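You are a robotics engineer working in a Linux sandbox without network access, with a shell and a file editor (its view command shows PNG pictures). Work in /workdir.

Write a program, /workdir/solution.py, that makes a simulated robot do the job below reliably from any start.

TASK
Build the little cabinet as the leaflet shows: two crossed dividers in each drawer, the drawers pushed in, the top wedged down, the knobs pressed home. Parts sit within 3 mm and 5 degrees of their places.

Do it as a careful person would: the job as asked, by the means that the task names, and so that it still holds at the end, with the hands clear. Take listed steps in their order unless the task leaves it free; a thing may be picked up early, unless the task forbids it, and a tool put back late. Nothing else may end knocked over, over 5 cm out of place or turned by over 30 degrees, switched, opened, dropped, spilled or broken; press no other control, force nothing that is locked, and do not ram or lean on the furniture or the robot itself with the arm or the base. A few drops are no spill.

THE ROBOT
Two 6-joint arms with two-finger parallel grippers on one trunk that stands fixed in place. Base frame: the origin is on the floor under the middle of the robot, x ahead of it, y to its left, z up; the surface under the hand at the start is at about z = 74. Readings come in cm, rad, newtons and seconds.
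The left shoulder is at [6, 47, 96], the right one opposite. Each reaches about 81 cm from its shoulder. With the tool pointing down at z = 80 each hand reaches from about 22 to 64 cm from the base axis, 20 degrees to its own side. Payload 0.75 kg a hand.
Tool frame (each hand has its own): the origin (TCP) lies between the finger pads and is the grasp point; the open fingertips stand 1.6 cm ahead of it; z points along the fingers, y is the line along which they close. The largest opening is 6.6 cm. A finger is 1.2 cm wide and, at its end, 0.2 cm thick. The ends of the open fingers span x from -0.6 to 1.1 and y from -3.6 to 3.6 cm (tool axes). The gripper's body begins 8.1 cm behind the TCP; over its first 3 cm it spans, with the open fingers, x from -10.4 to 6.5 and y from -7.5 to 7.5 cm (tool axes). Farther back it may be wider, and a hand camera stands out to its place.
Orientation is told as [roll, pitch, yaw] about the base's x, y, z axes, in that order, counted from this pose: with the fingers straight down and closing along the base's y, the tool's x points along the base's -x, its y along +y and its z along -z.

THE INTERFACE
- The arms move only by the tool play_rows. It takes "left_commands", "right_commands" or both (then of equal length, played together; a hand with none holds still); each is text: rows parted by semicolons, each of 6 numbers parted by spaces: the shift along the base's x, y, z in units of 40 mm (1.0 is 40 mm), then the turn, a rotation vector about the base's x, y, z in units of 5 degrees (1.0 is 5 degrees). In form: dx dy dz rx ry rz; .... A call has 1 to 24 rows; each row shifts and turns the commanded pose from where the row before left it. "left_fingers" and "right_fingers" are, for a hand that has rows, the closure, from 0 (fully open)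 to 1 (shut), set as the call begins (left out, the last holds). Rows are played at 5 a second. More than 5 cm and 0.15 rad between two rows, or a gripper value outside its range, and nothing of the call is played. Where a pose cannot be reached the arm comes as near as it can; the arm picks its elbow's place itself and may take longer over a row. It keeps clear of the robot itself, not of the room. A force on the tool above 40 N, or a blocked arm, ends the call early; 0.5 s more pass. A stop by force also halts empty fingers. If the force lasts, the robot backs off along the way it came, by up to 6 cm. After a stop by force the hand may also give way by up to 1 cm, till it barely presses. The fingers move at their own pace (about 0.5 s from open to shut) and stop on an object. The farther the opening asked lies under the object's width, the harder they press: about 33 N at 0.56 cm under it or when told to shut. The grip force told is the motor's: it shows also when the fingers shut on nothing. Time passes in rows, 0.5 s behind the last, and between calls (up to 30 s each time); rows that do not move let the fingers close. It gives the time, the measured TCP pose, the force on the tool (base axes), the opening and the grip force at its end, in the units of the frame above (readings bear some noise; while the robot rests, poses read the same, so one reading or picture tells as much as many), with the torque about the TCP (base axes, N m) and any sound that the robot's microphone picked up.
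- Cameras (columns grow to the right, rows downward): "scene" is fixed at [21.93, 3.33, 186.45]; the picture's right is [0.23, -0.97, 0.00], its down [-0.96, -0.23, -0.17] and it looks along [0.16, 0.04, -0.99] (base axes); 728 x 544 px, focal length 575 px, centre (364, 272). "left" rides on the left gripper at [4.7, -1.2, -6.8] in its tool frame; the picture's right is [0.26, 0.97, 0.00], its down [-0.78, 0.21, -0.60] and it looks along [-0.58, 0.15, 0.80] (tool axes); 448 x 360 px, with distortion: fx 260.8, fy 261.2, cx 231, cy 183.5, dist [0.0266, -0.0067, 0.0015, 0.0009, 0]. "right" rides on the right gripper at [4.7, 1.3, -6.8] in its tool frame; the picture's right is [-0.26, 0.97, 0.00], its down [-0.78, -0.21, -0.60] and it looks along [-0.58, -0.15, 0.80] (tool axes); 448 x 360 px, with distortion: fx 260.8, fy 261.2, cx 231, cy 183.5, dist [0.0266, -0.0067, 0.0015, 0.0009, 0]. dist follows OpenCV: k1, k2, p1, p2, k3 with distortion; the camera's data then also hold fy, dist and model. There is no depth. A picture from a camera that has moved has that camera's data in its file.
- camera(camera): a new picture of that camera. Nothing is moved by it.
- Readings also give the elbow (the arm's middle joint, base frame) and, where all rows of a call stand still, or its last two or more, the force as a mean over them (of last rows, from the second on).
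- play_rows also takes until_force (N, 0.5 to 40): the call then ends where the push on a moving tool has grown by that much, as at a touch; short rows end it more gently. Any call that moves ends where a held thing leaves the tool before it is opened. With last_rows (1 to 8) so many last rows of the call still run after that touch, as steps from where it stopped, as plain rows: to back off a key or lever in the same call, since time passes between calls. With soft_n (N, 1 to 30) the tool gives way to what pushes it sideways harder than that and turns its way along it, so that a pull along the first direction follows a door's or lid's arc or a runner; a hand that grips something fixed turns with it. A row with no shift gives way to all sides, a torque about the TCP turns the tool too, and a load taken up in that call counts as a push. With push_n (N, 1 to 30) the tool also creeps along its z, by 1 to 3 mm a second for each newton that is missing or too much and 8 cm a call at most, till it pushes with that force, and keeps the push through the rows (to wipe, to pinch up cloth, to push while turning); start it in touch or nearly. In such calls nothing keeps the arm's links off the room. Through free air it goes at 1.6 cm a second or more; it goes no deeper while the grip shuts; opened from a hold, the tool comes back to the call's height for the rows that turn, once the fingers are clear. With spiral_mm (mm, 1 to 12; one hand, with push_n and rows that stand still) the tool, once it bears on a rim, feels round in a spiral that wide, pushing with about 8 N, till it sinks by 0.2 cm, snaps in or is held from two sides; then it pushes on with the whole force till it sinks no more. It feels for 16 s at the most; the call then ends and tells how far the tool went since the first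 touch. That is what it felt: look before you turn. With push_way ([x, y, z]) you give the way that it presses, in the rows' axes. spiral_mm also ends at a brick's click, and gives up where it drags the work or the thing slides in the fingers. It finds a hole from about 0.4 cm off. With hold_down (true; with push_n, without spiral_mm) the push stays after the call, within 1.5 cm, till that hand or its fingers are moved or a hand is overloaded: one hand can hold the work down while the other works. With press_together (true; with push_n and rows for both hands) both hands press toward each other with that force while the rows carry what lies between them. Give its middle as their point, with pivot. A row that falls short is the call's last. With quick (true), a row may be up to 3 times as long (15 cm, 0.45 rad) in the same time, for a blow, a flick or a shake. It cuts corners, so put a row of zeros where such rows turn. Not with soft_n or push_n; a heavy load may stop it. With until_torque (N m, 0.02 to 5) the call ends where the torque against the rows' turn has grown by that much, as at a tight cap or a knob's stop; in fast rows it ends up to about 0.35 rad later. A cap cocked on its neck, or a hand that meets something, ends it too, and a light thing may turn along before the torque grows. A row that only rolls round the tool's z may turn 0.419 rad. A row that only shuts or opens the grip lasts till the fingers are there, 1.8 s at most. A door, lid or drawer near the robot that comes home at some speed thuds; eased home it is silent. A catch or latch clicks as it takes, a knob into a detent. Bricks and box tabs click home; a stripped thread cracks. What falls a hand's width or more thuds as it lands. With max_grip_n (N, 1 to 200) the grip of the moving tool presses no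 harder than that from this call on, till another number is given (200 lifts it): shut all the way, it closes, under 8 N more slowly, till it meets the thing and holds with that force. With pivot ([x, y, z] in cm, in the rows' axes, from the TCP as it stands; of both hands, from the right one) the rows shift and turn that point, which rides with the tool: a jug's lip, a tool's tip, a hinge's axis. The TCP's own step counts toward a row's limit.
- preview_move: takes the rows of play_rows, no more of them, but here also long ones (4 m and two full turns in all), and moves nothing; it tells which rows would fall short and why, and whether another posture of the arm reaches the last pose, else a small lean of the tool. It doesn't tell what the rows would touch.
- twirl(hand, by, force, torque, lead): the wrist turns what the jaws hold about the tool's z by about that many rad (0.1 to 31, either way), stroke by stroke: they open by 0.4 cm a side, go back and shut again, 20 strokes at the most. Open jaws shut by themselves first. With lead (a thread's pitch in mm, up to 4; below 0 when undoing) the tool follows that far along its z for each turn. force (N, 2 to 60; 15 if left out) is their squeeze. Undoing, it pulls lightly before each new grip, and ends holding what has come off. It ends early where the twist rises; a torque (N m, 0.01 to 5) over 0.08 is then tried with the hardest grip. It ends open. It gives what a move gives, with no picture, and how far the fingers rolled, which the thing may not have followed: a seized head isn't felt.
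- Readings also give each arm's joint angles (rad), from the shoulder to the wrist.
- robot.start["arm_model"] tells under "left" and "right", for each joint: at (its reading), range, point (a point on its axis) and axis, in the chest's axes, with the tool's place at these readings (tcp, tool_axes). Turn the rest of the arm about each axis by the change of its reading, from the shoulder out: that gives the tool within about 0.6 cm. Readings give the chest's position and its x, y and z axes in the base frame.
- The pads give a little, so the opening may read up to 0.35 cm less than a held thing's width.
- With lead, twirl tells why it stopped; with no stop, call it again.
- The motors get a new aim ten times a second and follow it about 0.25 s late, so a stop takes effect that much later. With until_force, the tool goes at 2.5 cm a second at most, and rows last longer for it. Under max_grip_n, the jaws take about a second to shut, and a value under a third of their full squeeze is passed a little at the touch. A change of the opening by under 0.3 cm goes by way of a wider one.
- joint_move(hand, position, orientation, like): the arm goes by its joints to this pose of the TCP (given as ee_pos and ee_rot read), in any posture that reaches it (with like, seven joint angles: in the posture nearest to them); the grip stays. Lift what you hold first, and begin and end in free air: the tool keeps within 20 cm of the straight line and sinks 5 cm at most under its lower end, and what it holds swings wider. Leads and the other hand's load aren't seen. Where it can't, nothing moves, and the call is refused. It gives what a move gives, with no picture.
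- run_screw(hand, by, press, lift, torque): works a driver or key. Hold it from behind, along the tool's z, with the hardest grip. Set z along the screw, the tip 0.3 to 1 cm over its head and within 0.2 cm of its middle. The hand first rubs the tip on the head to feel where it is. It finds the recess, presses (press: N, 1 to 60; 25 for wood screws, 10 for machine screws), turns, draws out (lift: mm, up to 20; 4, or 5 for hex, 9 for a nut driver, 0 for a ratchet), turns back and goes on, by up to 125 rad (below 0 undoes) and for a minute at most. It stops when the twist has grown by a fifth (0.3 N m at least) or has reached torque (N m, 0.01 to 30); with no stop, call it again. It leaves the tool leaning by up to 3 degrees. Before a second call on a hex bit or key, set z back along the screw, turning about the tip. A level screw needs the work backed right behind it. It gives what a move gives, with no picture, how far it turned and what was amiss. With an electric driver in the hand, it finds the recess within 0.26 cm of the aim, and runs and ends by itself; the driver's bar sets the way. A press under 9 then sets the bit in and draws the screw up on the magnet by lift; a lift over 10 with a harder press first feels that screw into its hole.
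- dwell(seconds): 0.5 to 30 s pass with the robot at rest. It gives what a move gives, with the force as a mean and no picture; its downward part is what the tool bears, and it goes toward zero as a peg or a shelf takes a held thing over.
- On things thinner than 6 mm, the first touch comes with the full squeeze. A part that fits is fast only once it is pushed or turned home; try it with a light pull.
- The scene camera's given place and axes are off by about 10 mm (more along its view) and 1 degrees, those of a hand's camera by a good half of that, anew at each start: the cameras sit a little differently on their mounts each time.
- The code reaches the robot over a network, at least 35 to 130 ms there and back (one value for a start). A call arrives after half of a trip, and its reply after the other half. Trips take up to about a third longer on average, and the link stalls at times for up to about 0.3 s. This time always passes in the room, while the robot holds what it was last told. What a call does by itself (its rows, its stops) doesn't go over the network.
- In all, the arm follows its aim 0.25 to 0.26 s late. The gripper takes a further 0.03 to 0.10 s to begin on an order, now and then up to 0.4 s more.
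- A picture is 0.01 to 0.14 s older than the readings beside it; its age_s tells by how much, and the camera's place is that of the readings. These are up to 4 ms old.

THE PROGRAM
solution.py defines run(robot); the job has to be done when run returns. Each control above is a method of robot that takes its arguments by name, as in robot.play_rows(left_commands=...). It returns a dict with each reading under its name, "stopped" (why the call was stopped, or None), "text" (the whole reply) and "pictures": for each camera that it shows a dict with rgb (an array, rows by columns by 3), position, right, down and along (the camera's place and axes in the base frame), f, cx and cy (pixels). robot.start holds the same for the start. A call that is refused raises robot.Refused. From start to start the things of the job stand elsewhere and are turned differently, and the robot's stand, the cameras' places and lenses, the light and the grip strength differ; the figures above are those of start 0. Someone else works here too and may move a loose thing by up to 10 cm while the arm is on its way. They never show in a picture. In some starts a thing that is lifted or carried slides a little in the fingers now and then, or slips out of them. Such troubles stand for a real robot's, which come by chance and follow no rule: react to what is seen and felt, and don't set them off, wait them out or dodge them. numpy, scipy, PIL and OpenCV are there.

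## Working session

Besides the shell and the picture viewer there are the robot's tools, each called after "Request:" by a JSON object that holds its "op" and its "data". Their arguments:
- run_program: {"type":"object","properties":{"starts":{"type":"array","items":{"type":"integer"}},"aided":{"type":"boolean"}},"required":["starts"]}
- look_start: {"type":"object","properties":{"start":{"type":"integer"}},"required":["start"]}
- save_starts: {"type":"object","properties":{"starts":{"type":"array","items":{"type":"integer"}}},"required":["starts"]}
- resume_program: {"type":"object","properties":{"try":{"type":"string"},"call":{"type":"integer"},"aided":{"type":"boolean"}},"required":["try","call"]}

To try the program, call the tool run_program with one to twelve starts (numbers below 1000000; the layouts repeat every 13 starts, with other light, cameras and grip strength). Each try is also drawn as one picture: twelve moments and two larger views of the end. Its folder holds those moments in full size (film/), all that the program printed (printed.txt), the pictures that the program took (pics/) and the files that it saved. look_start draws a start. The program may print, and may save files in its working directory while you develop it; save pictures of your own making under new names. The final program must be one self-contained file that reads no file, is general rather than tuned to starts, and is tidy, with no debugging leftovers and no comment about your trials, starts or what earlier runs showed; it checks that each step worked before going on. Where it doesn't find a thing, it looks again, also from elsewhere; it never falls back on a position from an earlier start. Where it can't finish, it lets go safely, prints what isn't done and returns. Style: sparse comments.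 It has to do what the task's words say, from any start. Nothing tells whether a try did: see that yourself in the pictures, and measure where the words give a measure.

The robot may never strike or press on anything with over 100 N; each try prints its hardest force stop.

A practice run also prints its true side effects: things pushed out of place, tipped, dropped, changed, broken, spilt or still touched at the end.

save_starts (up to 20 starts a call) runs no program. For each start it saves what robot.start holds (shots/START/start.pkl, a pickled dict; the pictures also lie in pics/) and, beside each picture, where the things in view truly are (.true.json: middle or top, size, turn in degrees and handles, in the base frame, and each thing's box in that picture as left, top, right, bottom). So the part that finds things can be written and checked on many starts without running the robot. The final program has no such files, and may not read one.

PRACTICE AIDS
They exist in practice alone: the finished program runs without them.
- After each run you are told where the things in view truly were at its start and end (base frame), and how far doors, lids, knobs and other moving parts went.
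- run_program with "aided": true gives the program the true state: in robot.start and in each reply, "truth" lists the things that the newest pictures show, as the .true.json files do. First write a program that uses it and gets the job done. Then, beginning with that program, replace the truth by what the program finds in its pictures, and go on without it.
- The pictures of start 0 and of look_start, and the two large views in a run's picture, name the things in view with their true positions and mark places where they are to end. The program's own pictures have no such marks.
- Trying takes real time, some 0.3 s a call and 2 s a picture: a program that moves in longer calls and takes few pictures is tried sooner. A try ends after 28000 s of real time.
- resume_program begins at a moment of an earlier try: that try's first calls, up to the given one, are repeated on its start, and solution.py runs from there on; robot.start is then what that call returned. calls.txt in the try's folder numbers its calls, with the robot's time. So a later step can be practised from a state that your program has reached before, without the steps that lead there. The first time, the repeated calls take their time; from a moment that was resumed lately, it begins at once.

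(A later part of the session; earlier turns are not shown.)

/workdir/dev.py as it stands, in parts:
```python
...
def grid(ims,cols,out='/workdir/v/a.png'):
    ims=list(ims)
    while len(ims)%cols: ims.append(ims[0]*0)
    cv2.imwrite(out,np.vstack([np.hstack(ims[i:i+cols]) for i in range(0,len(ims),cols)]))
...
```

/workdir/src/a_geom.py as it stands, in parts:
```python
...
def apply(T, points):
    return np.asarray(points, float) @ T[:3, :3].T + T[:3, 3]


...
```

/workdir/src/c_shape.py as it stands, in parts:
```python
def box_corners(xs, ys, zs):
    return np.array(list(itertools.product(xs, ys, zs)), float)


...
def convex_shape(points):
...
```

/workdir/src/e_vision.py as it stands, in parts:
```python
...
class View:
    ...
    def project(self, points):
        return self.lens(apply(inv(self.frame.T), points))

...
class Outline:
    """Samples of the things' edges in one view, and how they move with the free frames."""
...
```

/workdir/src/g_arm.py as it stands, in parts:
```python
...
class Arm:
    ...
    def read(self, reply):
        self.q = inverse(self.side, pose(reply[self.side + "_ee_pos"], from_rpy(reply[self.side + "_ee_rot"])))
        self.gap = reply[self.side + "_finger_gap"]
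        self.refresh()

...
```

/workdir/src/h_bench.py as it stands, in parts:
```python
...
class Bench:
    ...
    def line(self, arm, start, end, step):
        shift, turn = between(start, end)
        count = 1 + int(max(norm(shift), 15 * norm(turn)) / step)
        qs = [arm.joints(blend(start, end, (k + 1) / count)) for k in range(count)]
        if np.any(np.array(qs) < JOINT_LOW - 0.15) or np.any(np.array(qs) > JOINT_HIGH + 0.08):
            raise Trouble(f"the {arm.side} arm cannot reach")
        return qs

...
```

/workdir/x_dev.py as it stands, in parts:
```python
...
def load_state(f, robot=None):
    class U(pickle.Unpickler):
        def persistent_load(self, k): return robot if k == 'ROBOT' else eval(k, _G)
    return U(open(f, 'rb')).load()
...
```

```bash
cd /workdir && grep -v "look [0-9]*S" runs/009_start4/log.txt | sed -n '16,200p' | cut -c1-200 | sed -E 's/(look [0-9]+[LR]+ [0-9.]+s).*/\1/'; ls runs/009_start0/s_*.jpg | tr '\n' ' '; grep -E "GRASP|hand|closed|!!" runs/009_start0/log.txt
```

```text
kind B [42.37  8.28 76.19]
   53 c24   ===== div
   53 c24   GRASP long divider left cost 0.92 lean 0 short 0.0 tip [ 0.  -1.5  1.4] z [ 0.  0. -1.] x [-0.  1.  0.]
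   57 c26    look 12L 0.2s
   60 c28     closed gap 0.45 grip 33.2
   65 c31    look 13L 0.2s
   65 c31      in hand mm [-0.91  0.03 -0.42] deg [-0.23 -0.85  0.35] gap 0.45
   69 c35      lag 2.57 (depth 3.05) beside mm [ 0.71 -0.66  0.  ] turn deg [-0.03 -0.13 -0.08] F [-0.2 -2.   5.5] gap 0.45
   69 c35      lag 2.57 (depth 3.05) beside mm [ 0.71 -0.66  0.  ] turn deg [-0.03 -0.13 -0.08] F [-0.2 -2.   5.5] gap 0.45
   71 c36      lag -0.05 (depth 3.05) beside mm [0.74 0.93 0.  ] turn deg [0.42 0.05 0.03] F [-1.5  1.   7.3] gap 0.45
   74 c40    look 14L 0.2s
   74 c40   ===== div
   74 c40   GRASP short divider left cost 0.94 lean 0 short 0.0 tip [ 0.  -1.8  1.4] z [ 0.  0. -1.] x [-0.  1.  0.]
   83 c43    look 15L 0.1s
   87 c45     closed gap 0.49 grip 32.8
   94 c48    look 16L 0.2s
   94 c48      in hand mm [0.23 0.08 0.99] deg [-0.36 -1.04 -0.27] gap 0.49
   97 c51      lag 2.54 (depth 3.05) beside mm [ 0.04 -0.29  0.  ] turn deg [-0.15  0.1   0.03] F [0.7 0.1 1.2] gap 0.49
   97 c51      lag 2.54 (depth 3.05) beside mm [ 0.04 -0.29  0.  ] turn deg [-0.15  0.1   0.03] F [0.7 0.1 1.2] gap 0.49
   99 c52      lag -0.07 (depth 3.05) beside mm [0.82 0.24 0.  ] turn deg [ 0.16 -0.29  0.02] F [-0.9  0.4  1.8] gap 0.49
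  103 c56    look 17L 0.3s
  103 c56   ===== div
  103 c56   GRASP long divider left cost 0.79 lean 0 short 0.0 tip [0.  1.5 1.4] z [ 0.  0. -1.] x [-0.  1.  0.]
  108 c58    look 18L 0.1s
  111 c60     closed gap 0.49 grip 33.2
  116 c63    look 19L 0.3s
  116 c63      in hand mm [-0.01  0.08 -0.46] deg [0.46 0.29 0.48] gap 0.49
  120 c67      lag 2.60 (depth 3.05) beside mm [-0.21  0.05  0.  ] turn deg [ 0.13 -0.01  0.11] F [ 0.3 -0.4  1.8] gap 0.49
  120 c67      lag 2.60 (depth 3.05) beside mm [-0.21  0.05  0.  ] turn deg [ 0.13 -0.01  0.11] F [ 0.3 -0.4  1.8] gap 0.49
  122 c68      lag -0.12 (depth 3.05) beside mm [-0.04 -0.24  0.  ] turn deg [0.11 0.06 0.11] F [-1.2  1.   4. ] gap 0.49
  125 c72    look 20L 0.3s
  125 c72   ===== div
  125 c72   GRASP short divider left cost 0.85 lean 0 short 0.0 tip [ 0.  -1.8  1.4] z [ 0.  0. -1.] x [-0.  1.  0.]
  134 c75    look 21L 0.0s
  138 c77     closed gap 0.49 grip 33.4
  144 c80    look 22L 0.2s
  144 c80      in hand mm [0.33 0.05 1.54] deg [-0.   -0.43  0.14] gap 0.49
  147 c82      lag 2.56 (depth 3.05) beside mm [-0.53 -0.37  0.  ] turn deg [-0.07 -0.03 -0.15] F [ 0.6 -0.5  1.6] gap 0.49
  147 c82      lag 2.56 (depth 3.05) beside mm [-0.53 -0.37  0.  ] turn deg [-0.07 -0.03 -0.15] F [ 0.6 -0.5  1.6] gap 0.49
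  148 c83      lag -0.04 (depth 3.05) beside mm [-0.92 -1.22  0.  ] turn deg [-0.05 -0.1  -0.16] F [-0.7  0.6  0.7] gap 0.49
  152 c87    look 23L 0.2s
runs/009_start0/s_hand0.jpg runs/009_start0/s_hand1.jpg runs/009_start0/s_hand2.jpg runs/009_start0/s_hand3.jpg runs/009_start0/s_hand4.jpg runs/009_start0/s_small0_0.jpg runs/009_start0/s_small0_1.jpg runs/009_start0/s_small0_2.jpg runs/009_start0/s_small1_0.jpg runs/009_start0/s_small1_1.jpg runs/009_start0/s_small1_2.jpg runs/009_start0/s_small2_0.jpg runs/009_start0/s_small2_1.jpg runs/009_start0/s_small2_2.jpg runs/009_start0/s_small3_0.jpg runs/009_start0/s_small3_1.jpg runs/009_start0/s_small3_2.jpg   187 c88   GRASP top right cost 0.32 lean 0 short 0.0 tip [0.  0.  2.1] z [ 0.  0. -1.] x [-0.  1.  0.]
  192 c92     closed gap 1.56 grip 32.4
  194 c94      in hand mm [-0.65 -0.02 -0.47] deg [ 0.08 -0.1  -0.35] gap 1.56
  195 c96      in hand mm [-0.64 -0.01 -0.47] deg [ 0.08 -0.09 -0.36] gap 1.56
  201 c102  GRASP drawer left cost 0.42 lean 10 short 0.0 tip [-4.05 -1.73  1.62] z [ 0.    0.17 -0.98] x [-0.    0.98  0.17]
  210 c106    closed gap 1.52 grip 32.9
  211 c108     in hand mm [ 0.44  0.05 -0.5 ] deg [-0.16 -0.1   0.41] gap 1.52
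  212 c110     in hand mm [ 0.45  0.05 -0.49] deg [-0.15 -0.13  0.42] gap 1.52
```

```bash
cd /workdir && cat > show.py <<'E'
import sys,cv2,numpy as np,glob
d=sys.argv[1];cols=int(sys.argv[2]);ims=[]
for n in sys.argv[3:]:
    fs=sorted(glob.glob(f'{d}/o{int(n):03d}*.jpg')) if n.isdigit() else sorted(glob.glob(f'{d}/{n}'))
    for f in fs: ims.append(cv2.resize(cv2.imread(f),(627,504)))
while len(ims)%cols: ims.append(ims[0]*0)
cv2.imwrite('/workdir/v/a.png',np.vstack([np.hstack(ims[i:i+cols]) for i in range(0,len(ims),cols)]))
E
python3 show.py runs/009_start2 3 16 17 18 20 21 24 25 s_carcass0.jpg s_carcass2.jpg
```

```text
(no output)
```

View /workdir/v/a.png

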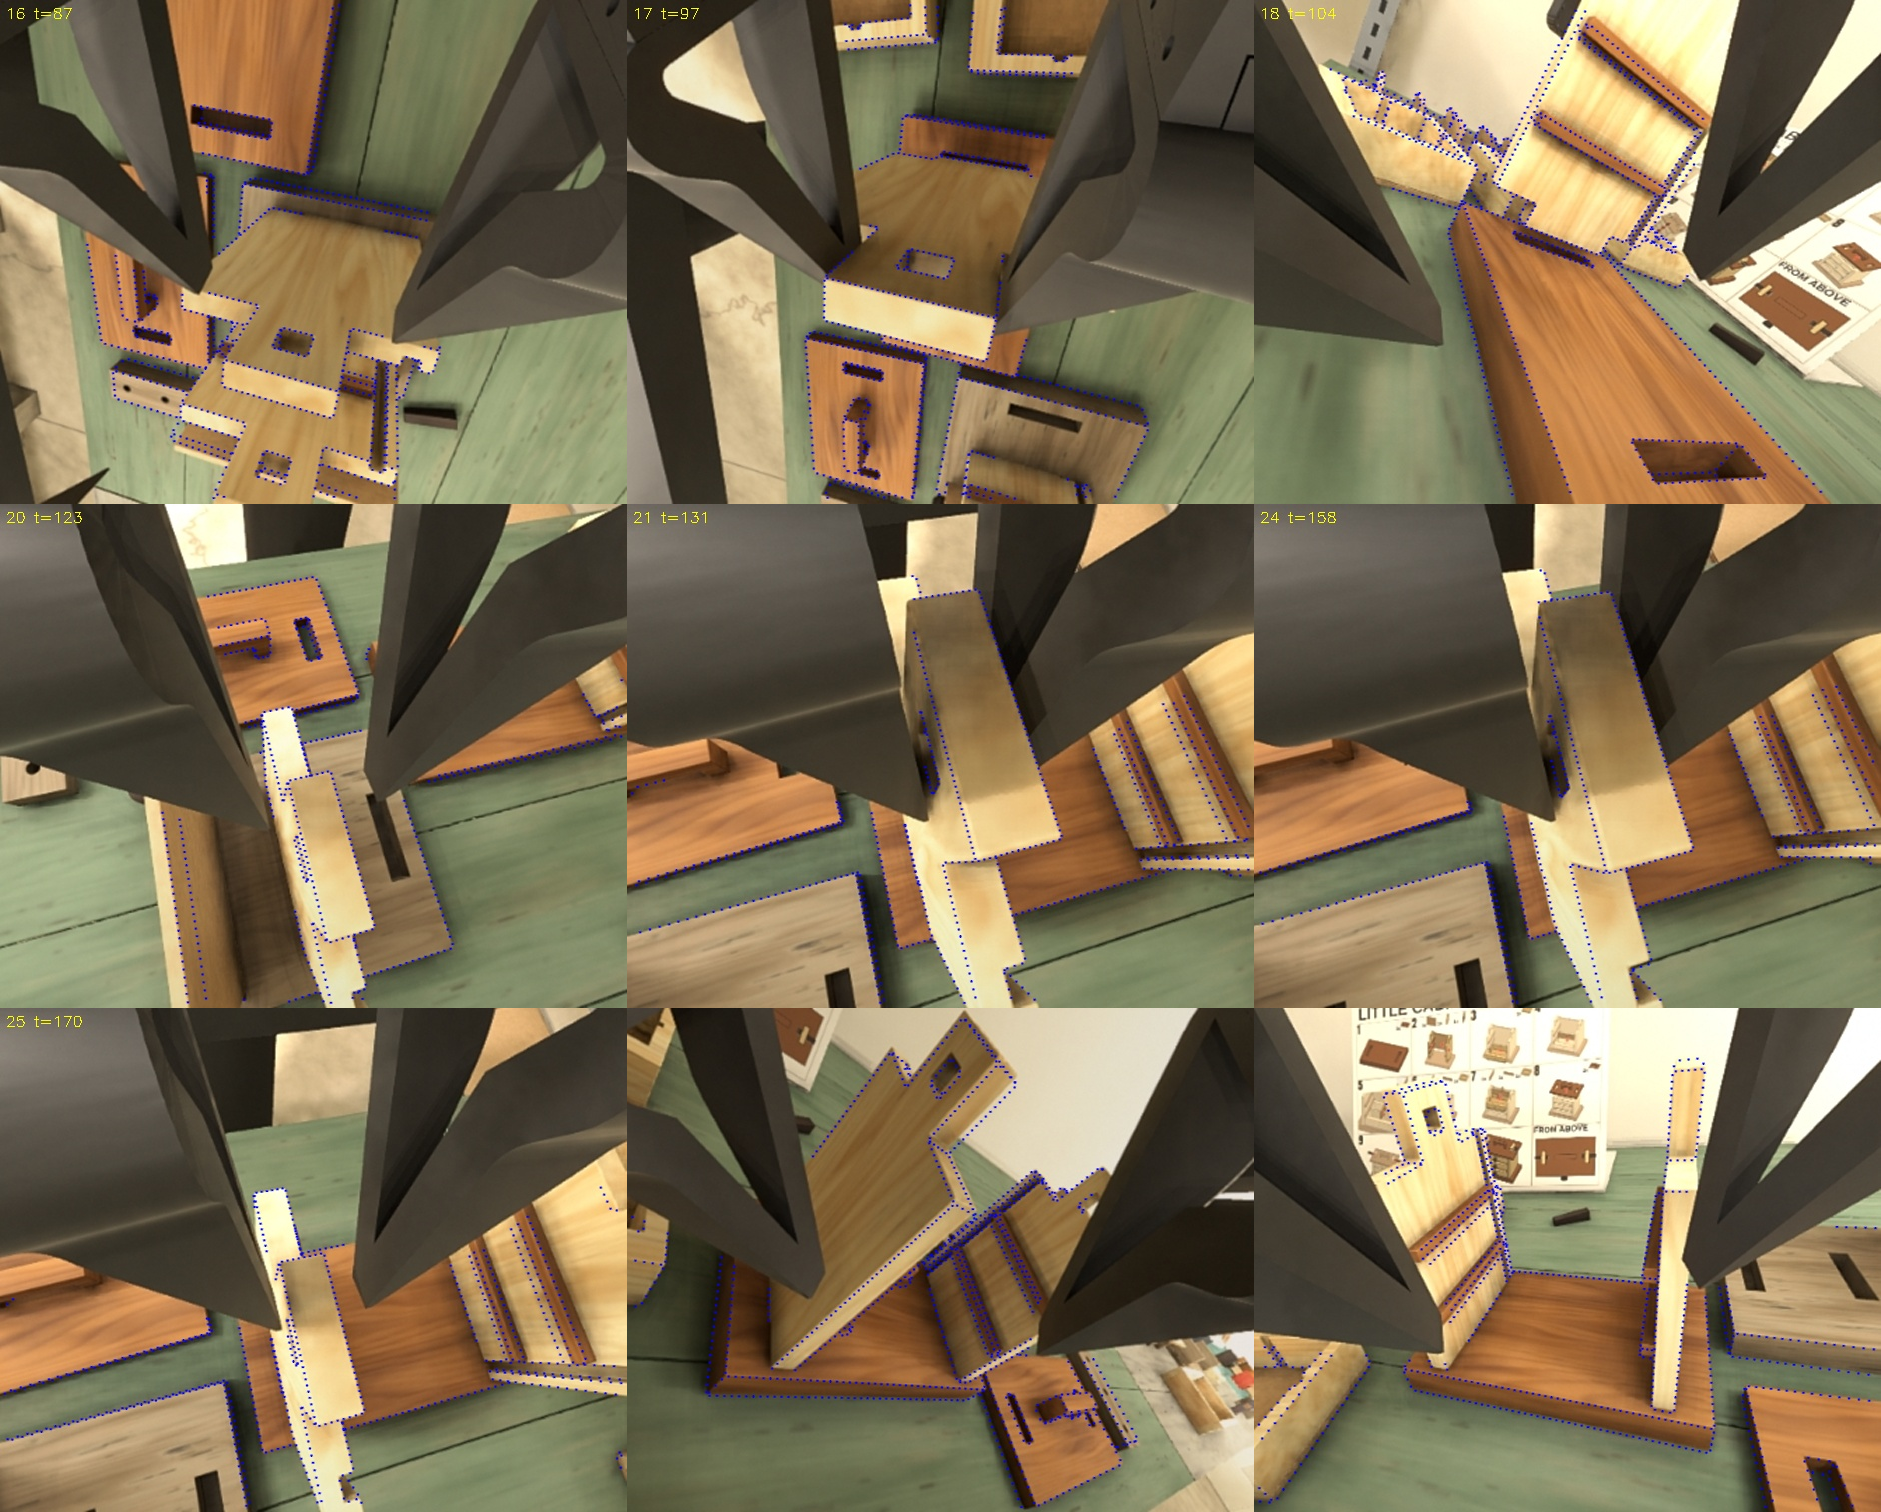

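```bash
cd /workdir && python3 show.py runs/009_start0 3 's_small*.jpg'; grep -n "array" runs/009_start0/log.txt
```

```text
3:[(array([ 53.75, -30.  ]), np.float64(2.0943951023931953)), (array([ 50.75, -24.  ]), None), (array([ 46.75, -37.25]), np.float64(0.0)), (array([ 35.75, -42.25]), None), (array([40.  , 13.75]), None), (array([57.25,  3.25]), np.float64(1.3089969389957472)), (array([52.75, 18.5 ]), np.float64(0.0))]
```

View /workdir/v/a.png

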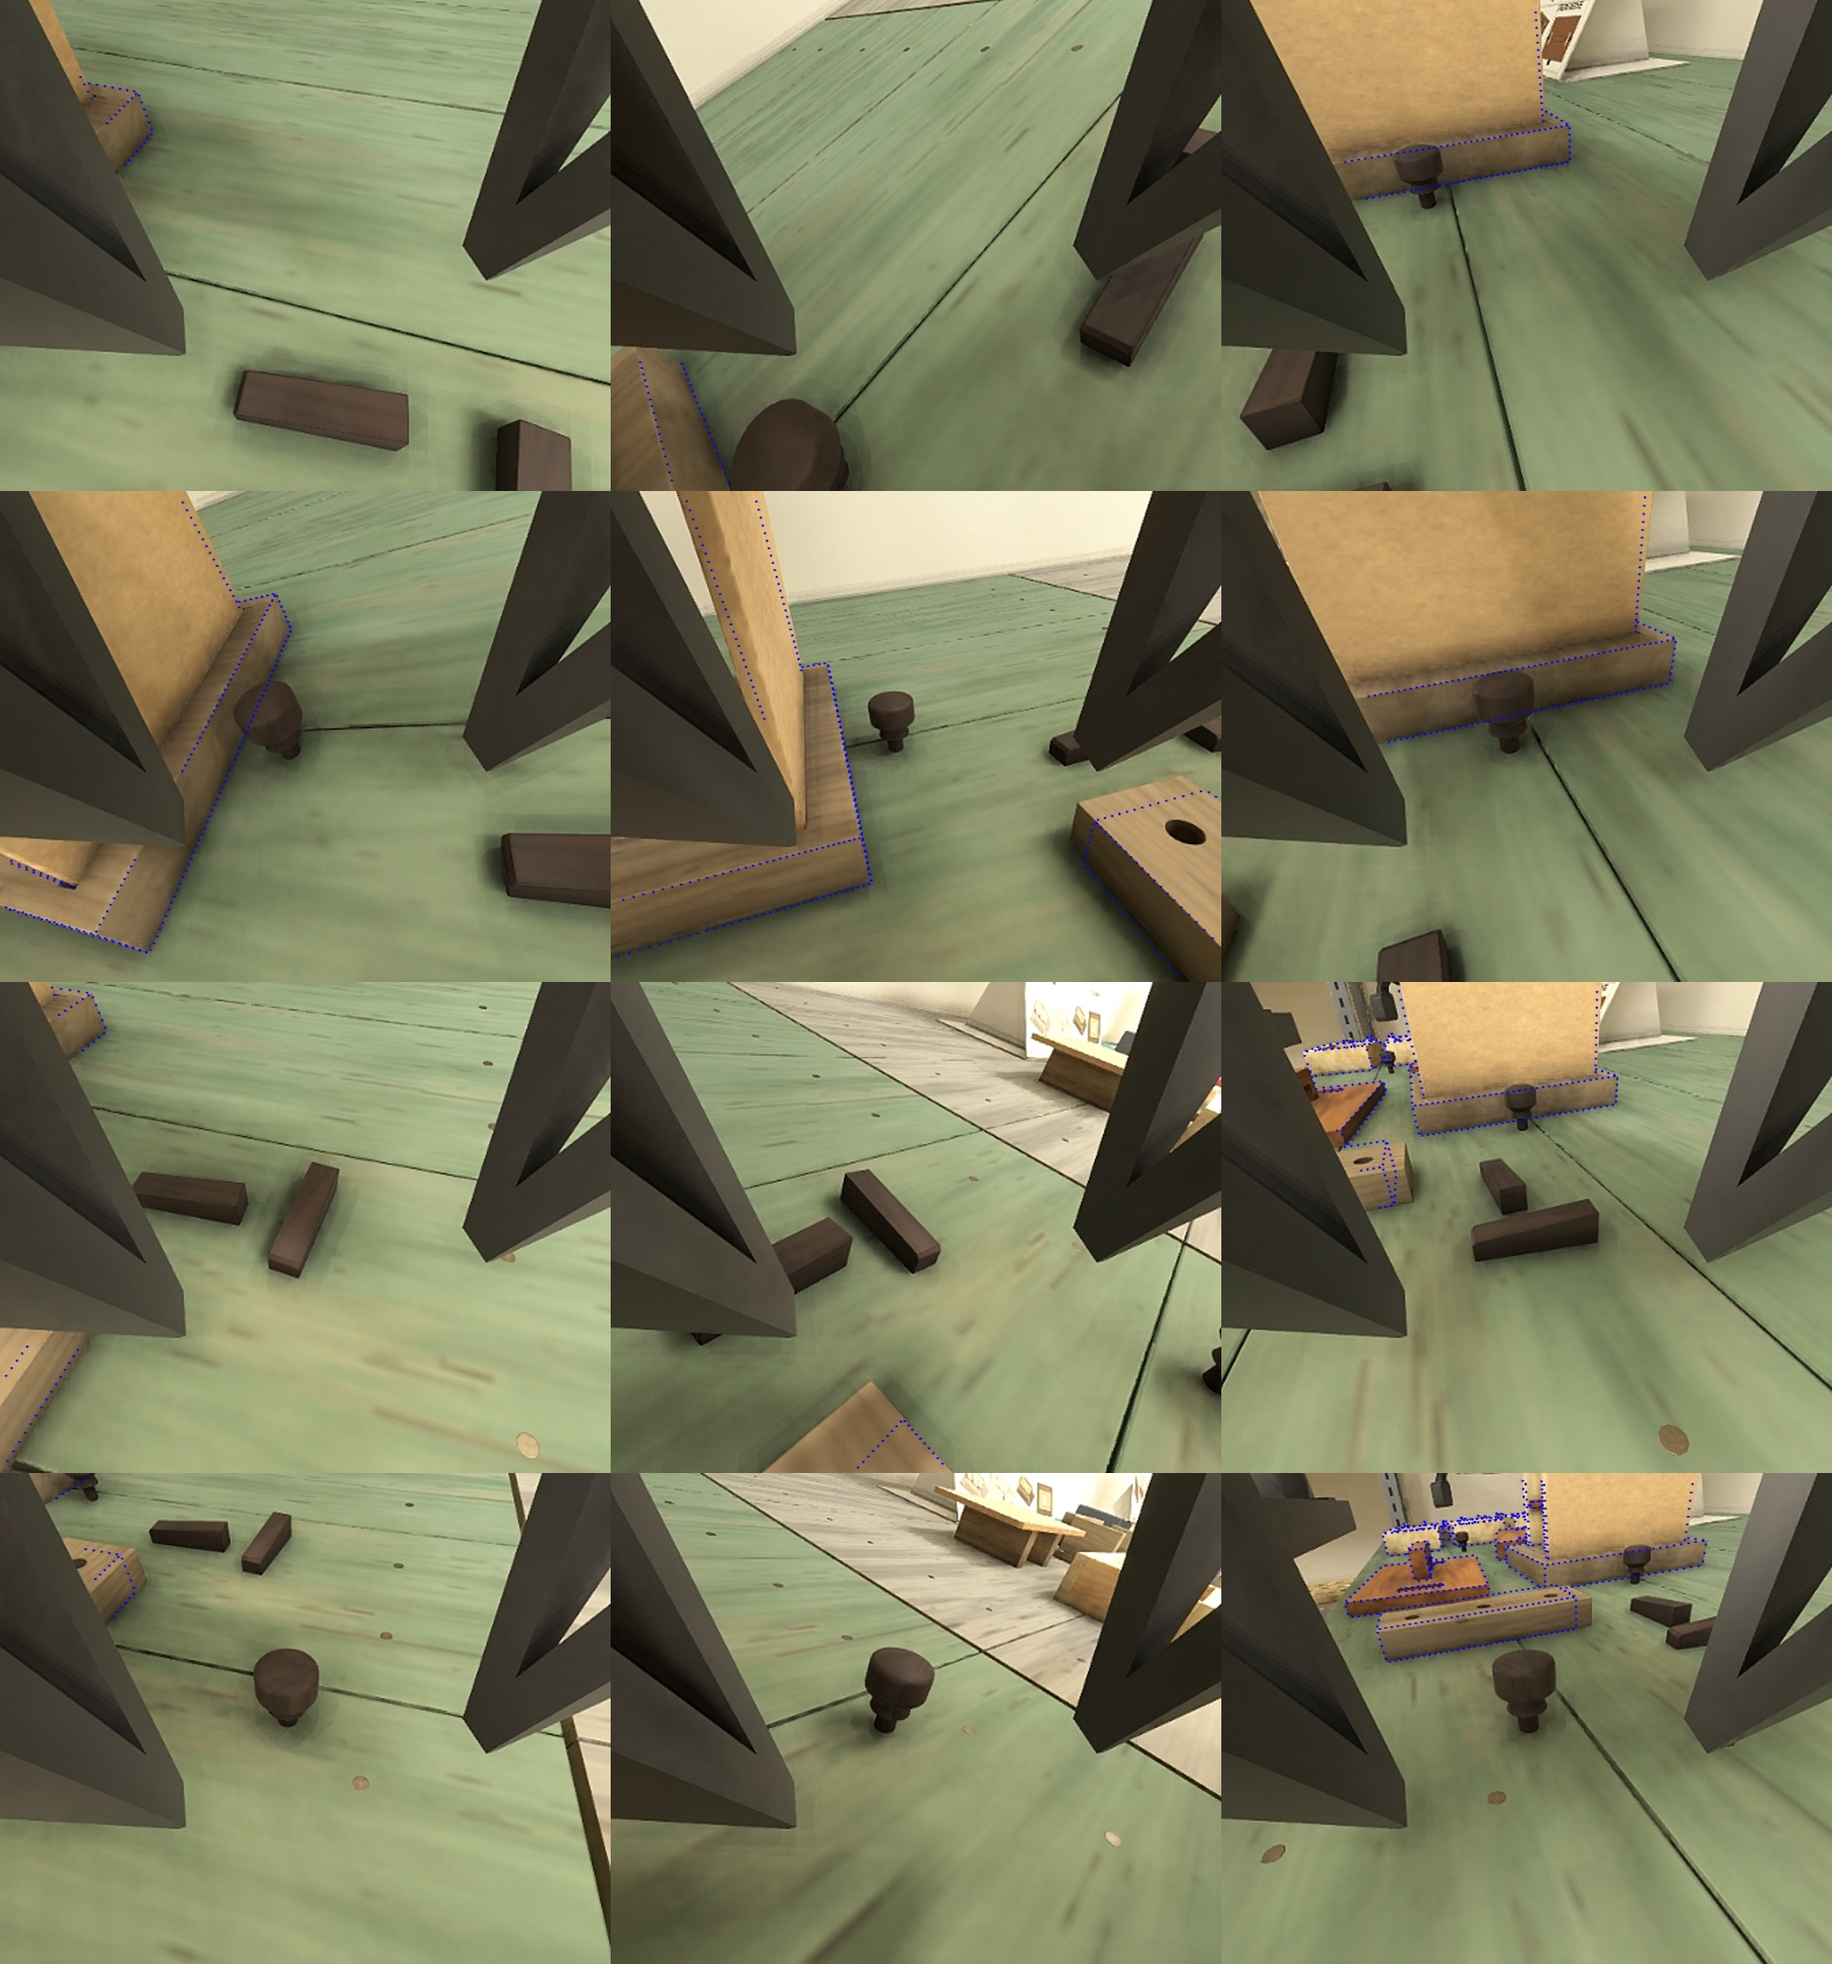

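```bash
cd /workdir && cat >> dev.py <<'E'
exec(open('/workdir/x_dev.py').read())
def crop(v,p,half=30,sc=10,things=(),gamma=0.55,step=1.5):
    c=np.round(v.project(np.array(p,float))).astype(int)
    M=np.array([[sc,0,(half-c[0]+0.5)*sc-0.5],[0,sc,(half-c[1]+0.5)*sc-0.5]],float)
    im=cv2.warpAffine(np.ascontiguousarray(v.rgb[:,:,::-1]),M,(int(2*half*sc),)*2,flags=cv2.INTER_CUBIC)
    im=(255*(im/255.)**gamma).astype(np.uint8)
    if things:
        o=Outline(v,things,things,(),step)
        for q in o.pixels@M[:,:2].T+M[:,2]: cv2.circle(im,(int(q[0]*16),int(q[1]*16)),16,(255,0,0),-1,cv2.LINE_AA,4)
    return im[::-1,::-1].copy()
E
cat > t9.py <<'E'
exec(open('dev.py').read())
ims=[]
for tag,p,h in(('3_2',(36,-42.3,75.5),40),('3_1',(36,-42.3,75.5),40),('1_1',(51,-24,75.5),40),('2_2',(47.3,-37.9,74.6),60),('2_1',(47.3,-37.9,74.6),60),('0_1',(47.1,-32,74.6),60)):
    j=load_state(f'runs/009_start0/s_small{tag}.pkl');ims.append(crop(j.views[0],p,h,300/h))
grid(ims,3)
E
python3 t9.py; cp v/a.png v/b.png; python3 show.py runs/009_start0 3 's_hand*.jpg'
```

```text
(no output)
```

View /workdir/v/b.png

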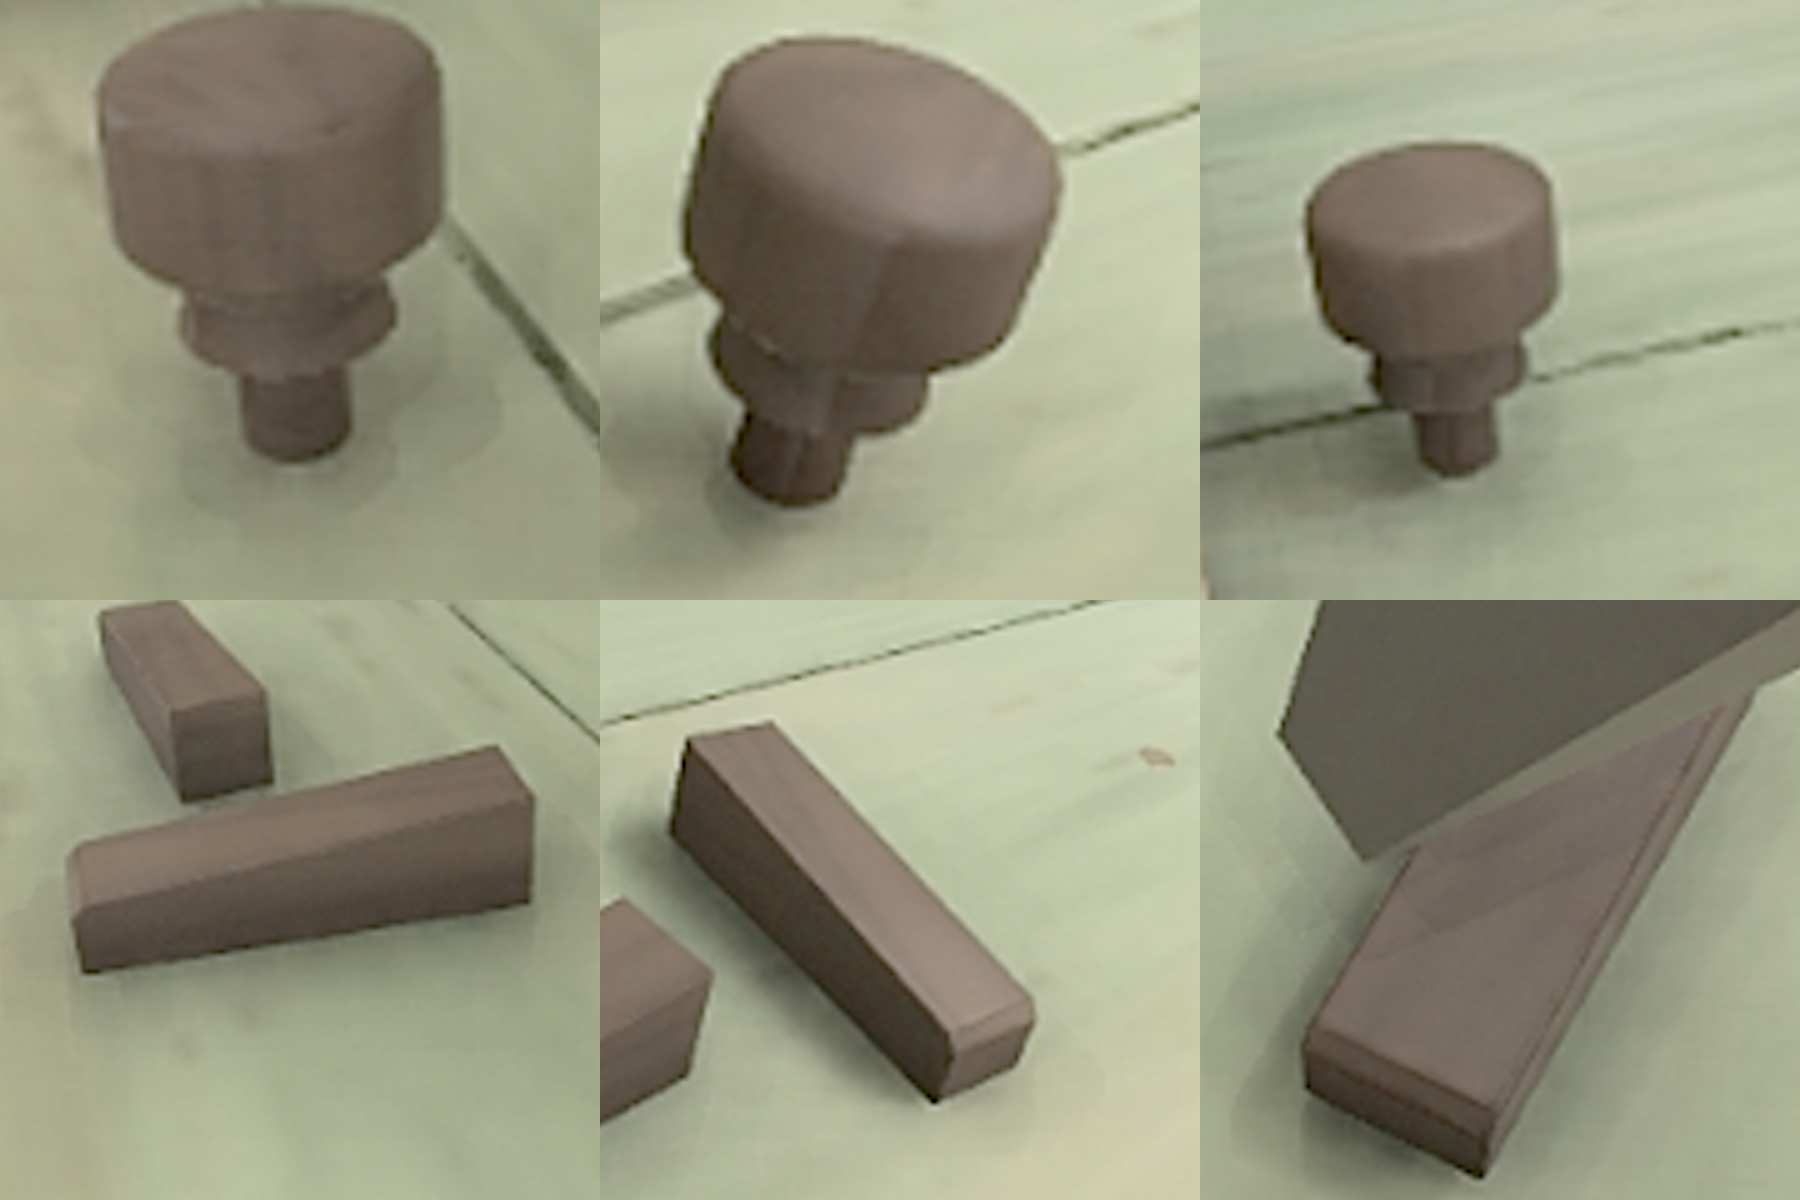

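View /workdir/v/a.png

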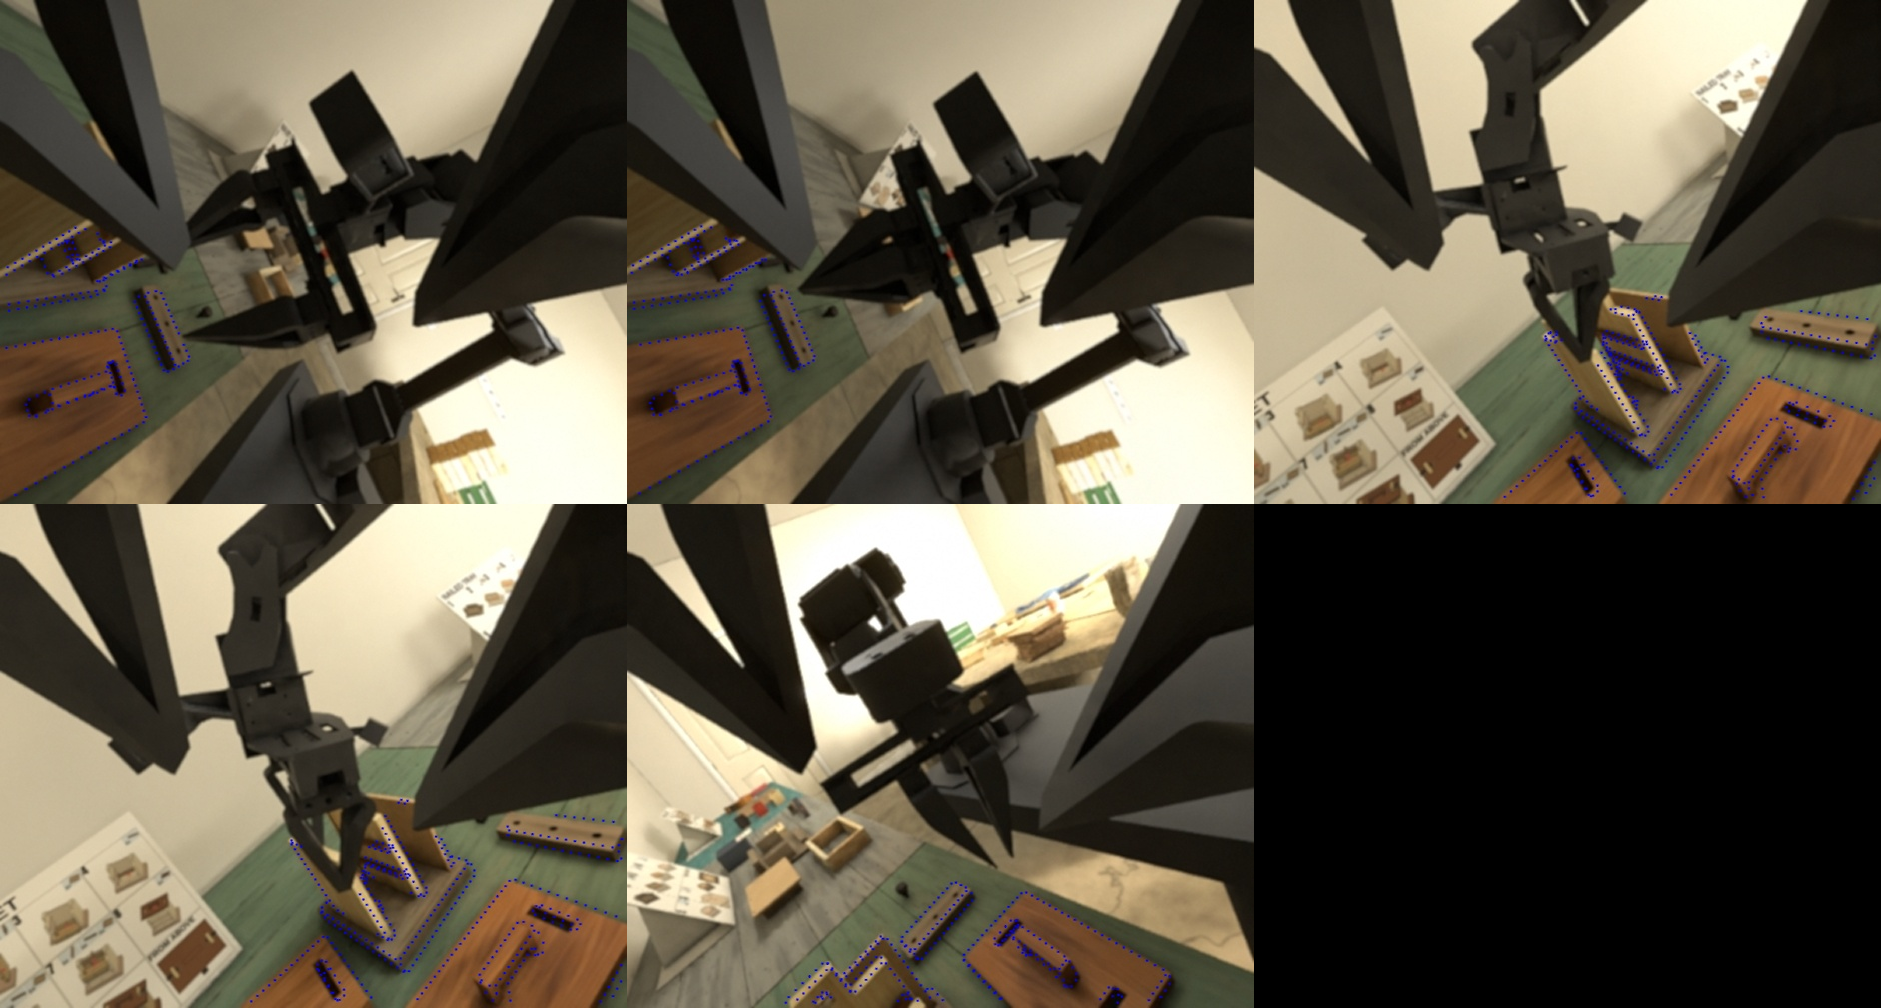

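```bash
cd /workdir && cat > t9.py <<'E'
exec(open('dev.py').read())
ims=[]
PAL=[((-2.6, 2.6), (-7.6, 7.6), (-11.2, -7.6)), ((-2.6, 2.6), (-2.6, 2.6), (-22, -11)),((-10.4, -2.6), (-2.6, 2.6), (-15, -8.1)), ((2.6, 6.5), (-2.2, 2.2), (-10.5, -6.5))]
for i in (0,2,4,3):
    j=load_state(f'runs/009_start0/s_hand{i}.pkl');v=j.views[0];T=j.right.tool.T
    h=100;sc=4.5
    im=crop(v,apply(T,(0,0,-9)),h,sc,gamma=0.45)[::-1,::-1].copy()
    c=np.round(v.project(apply(T,(0,0,-9)))).astype(int)
    def P(p): return tuple(((v.project(apply(T,p))-c+h+0.5)*sc).astype(int).tolist())
    def wire(pts,col):
        s=convex_shape(pts)
        for a,b in s.ends: cv2.line(im,P(a),P(b),col,1,cv2.LINE_AA)
    for b,col in zip(PAL,((255,0,0),(0,255,0),(0,0,255),(0,255,255))): wire(box_corners(*b),col)
    for f in j.right.fingers:
        for pc in f.shape.pieces: wire(apply(f.local,pc),(255,0,255))
    ims.append(im[::-1,::-1])
grid(ims,2)
E
python3 t9.py
```

```text
(no output)
```

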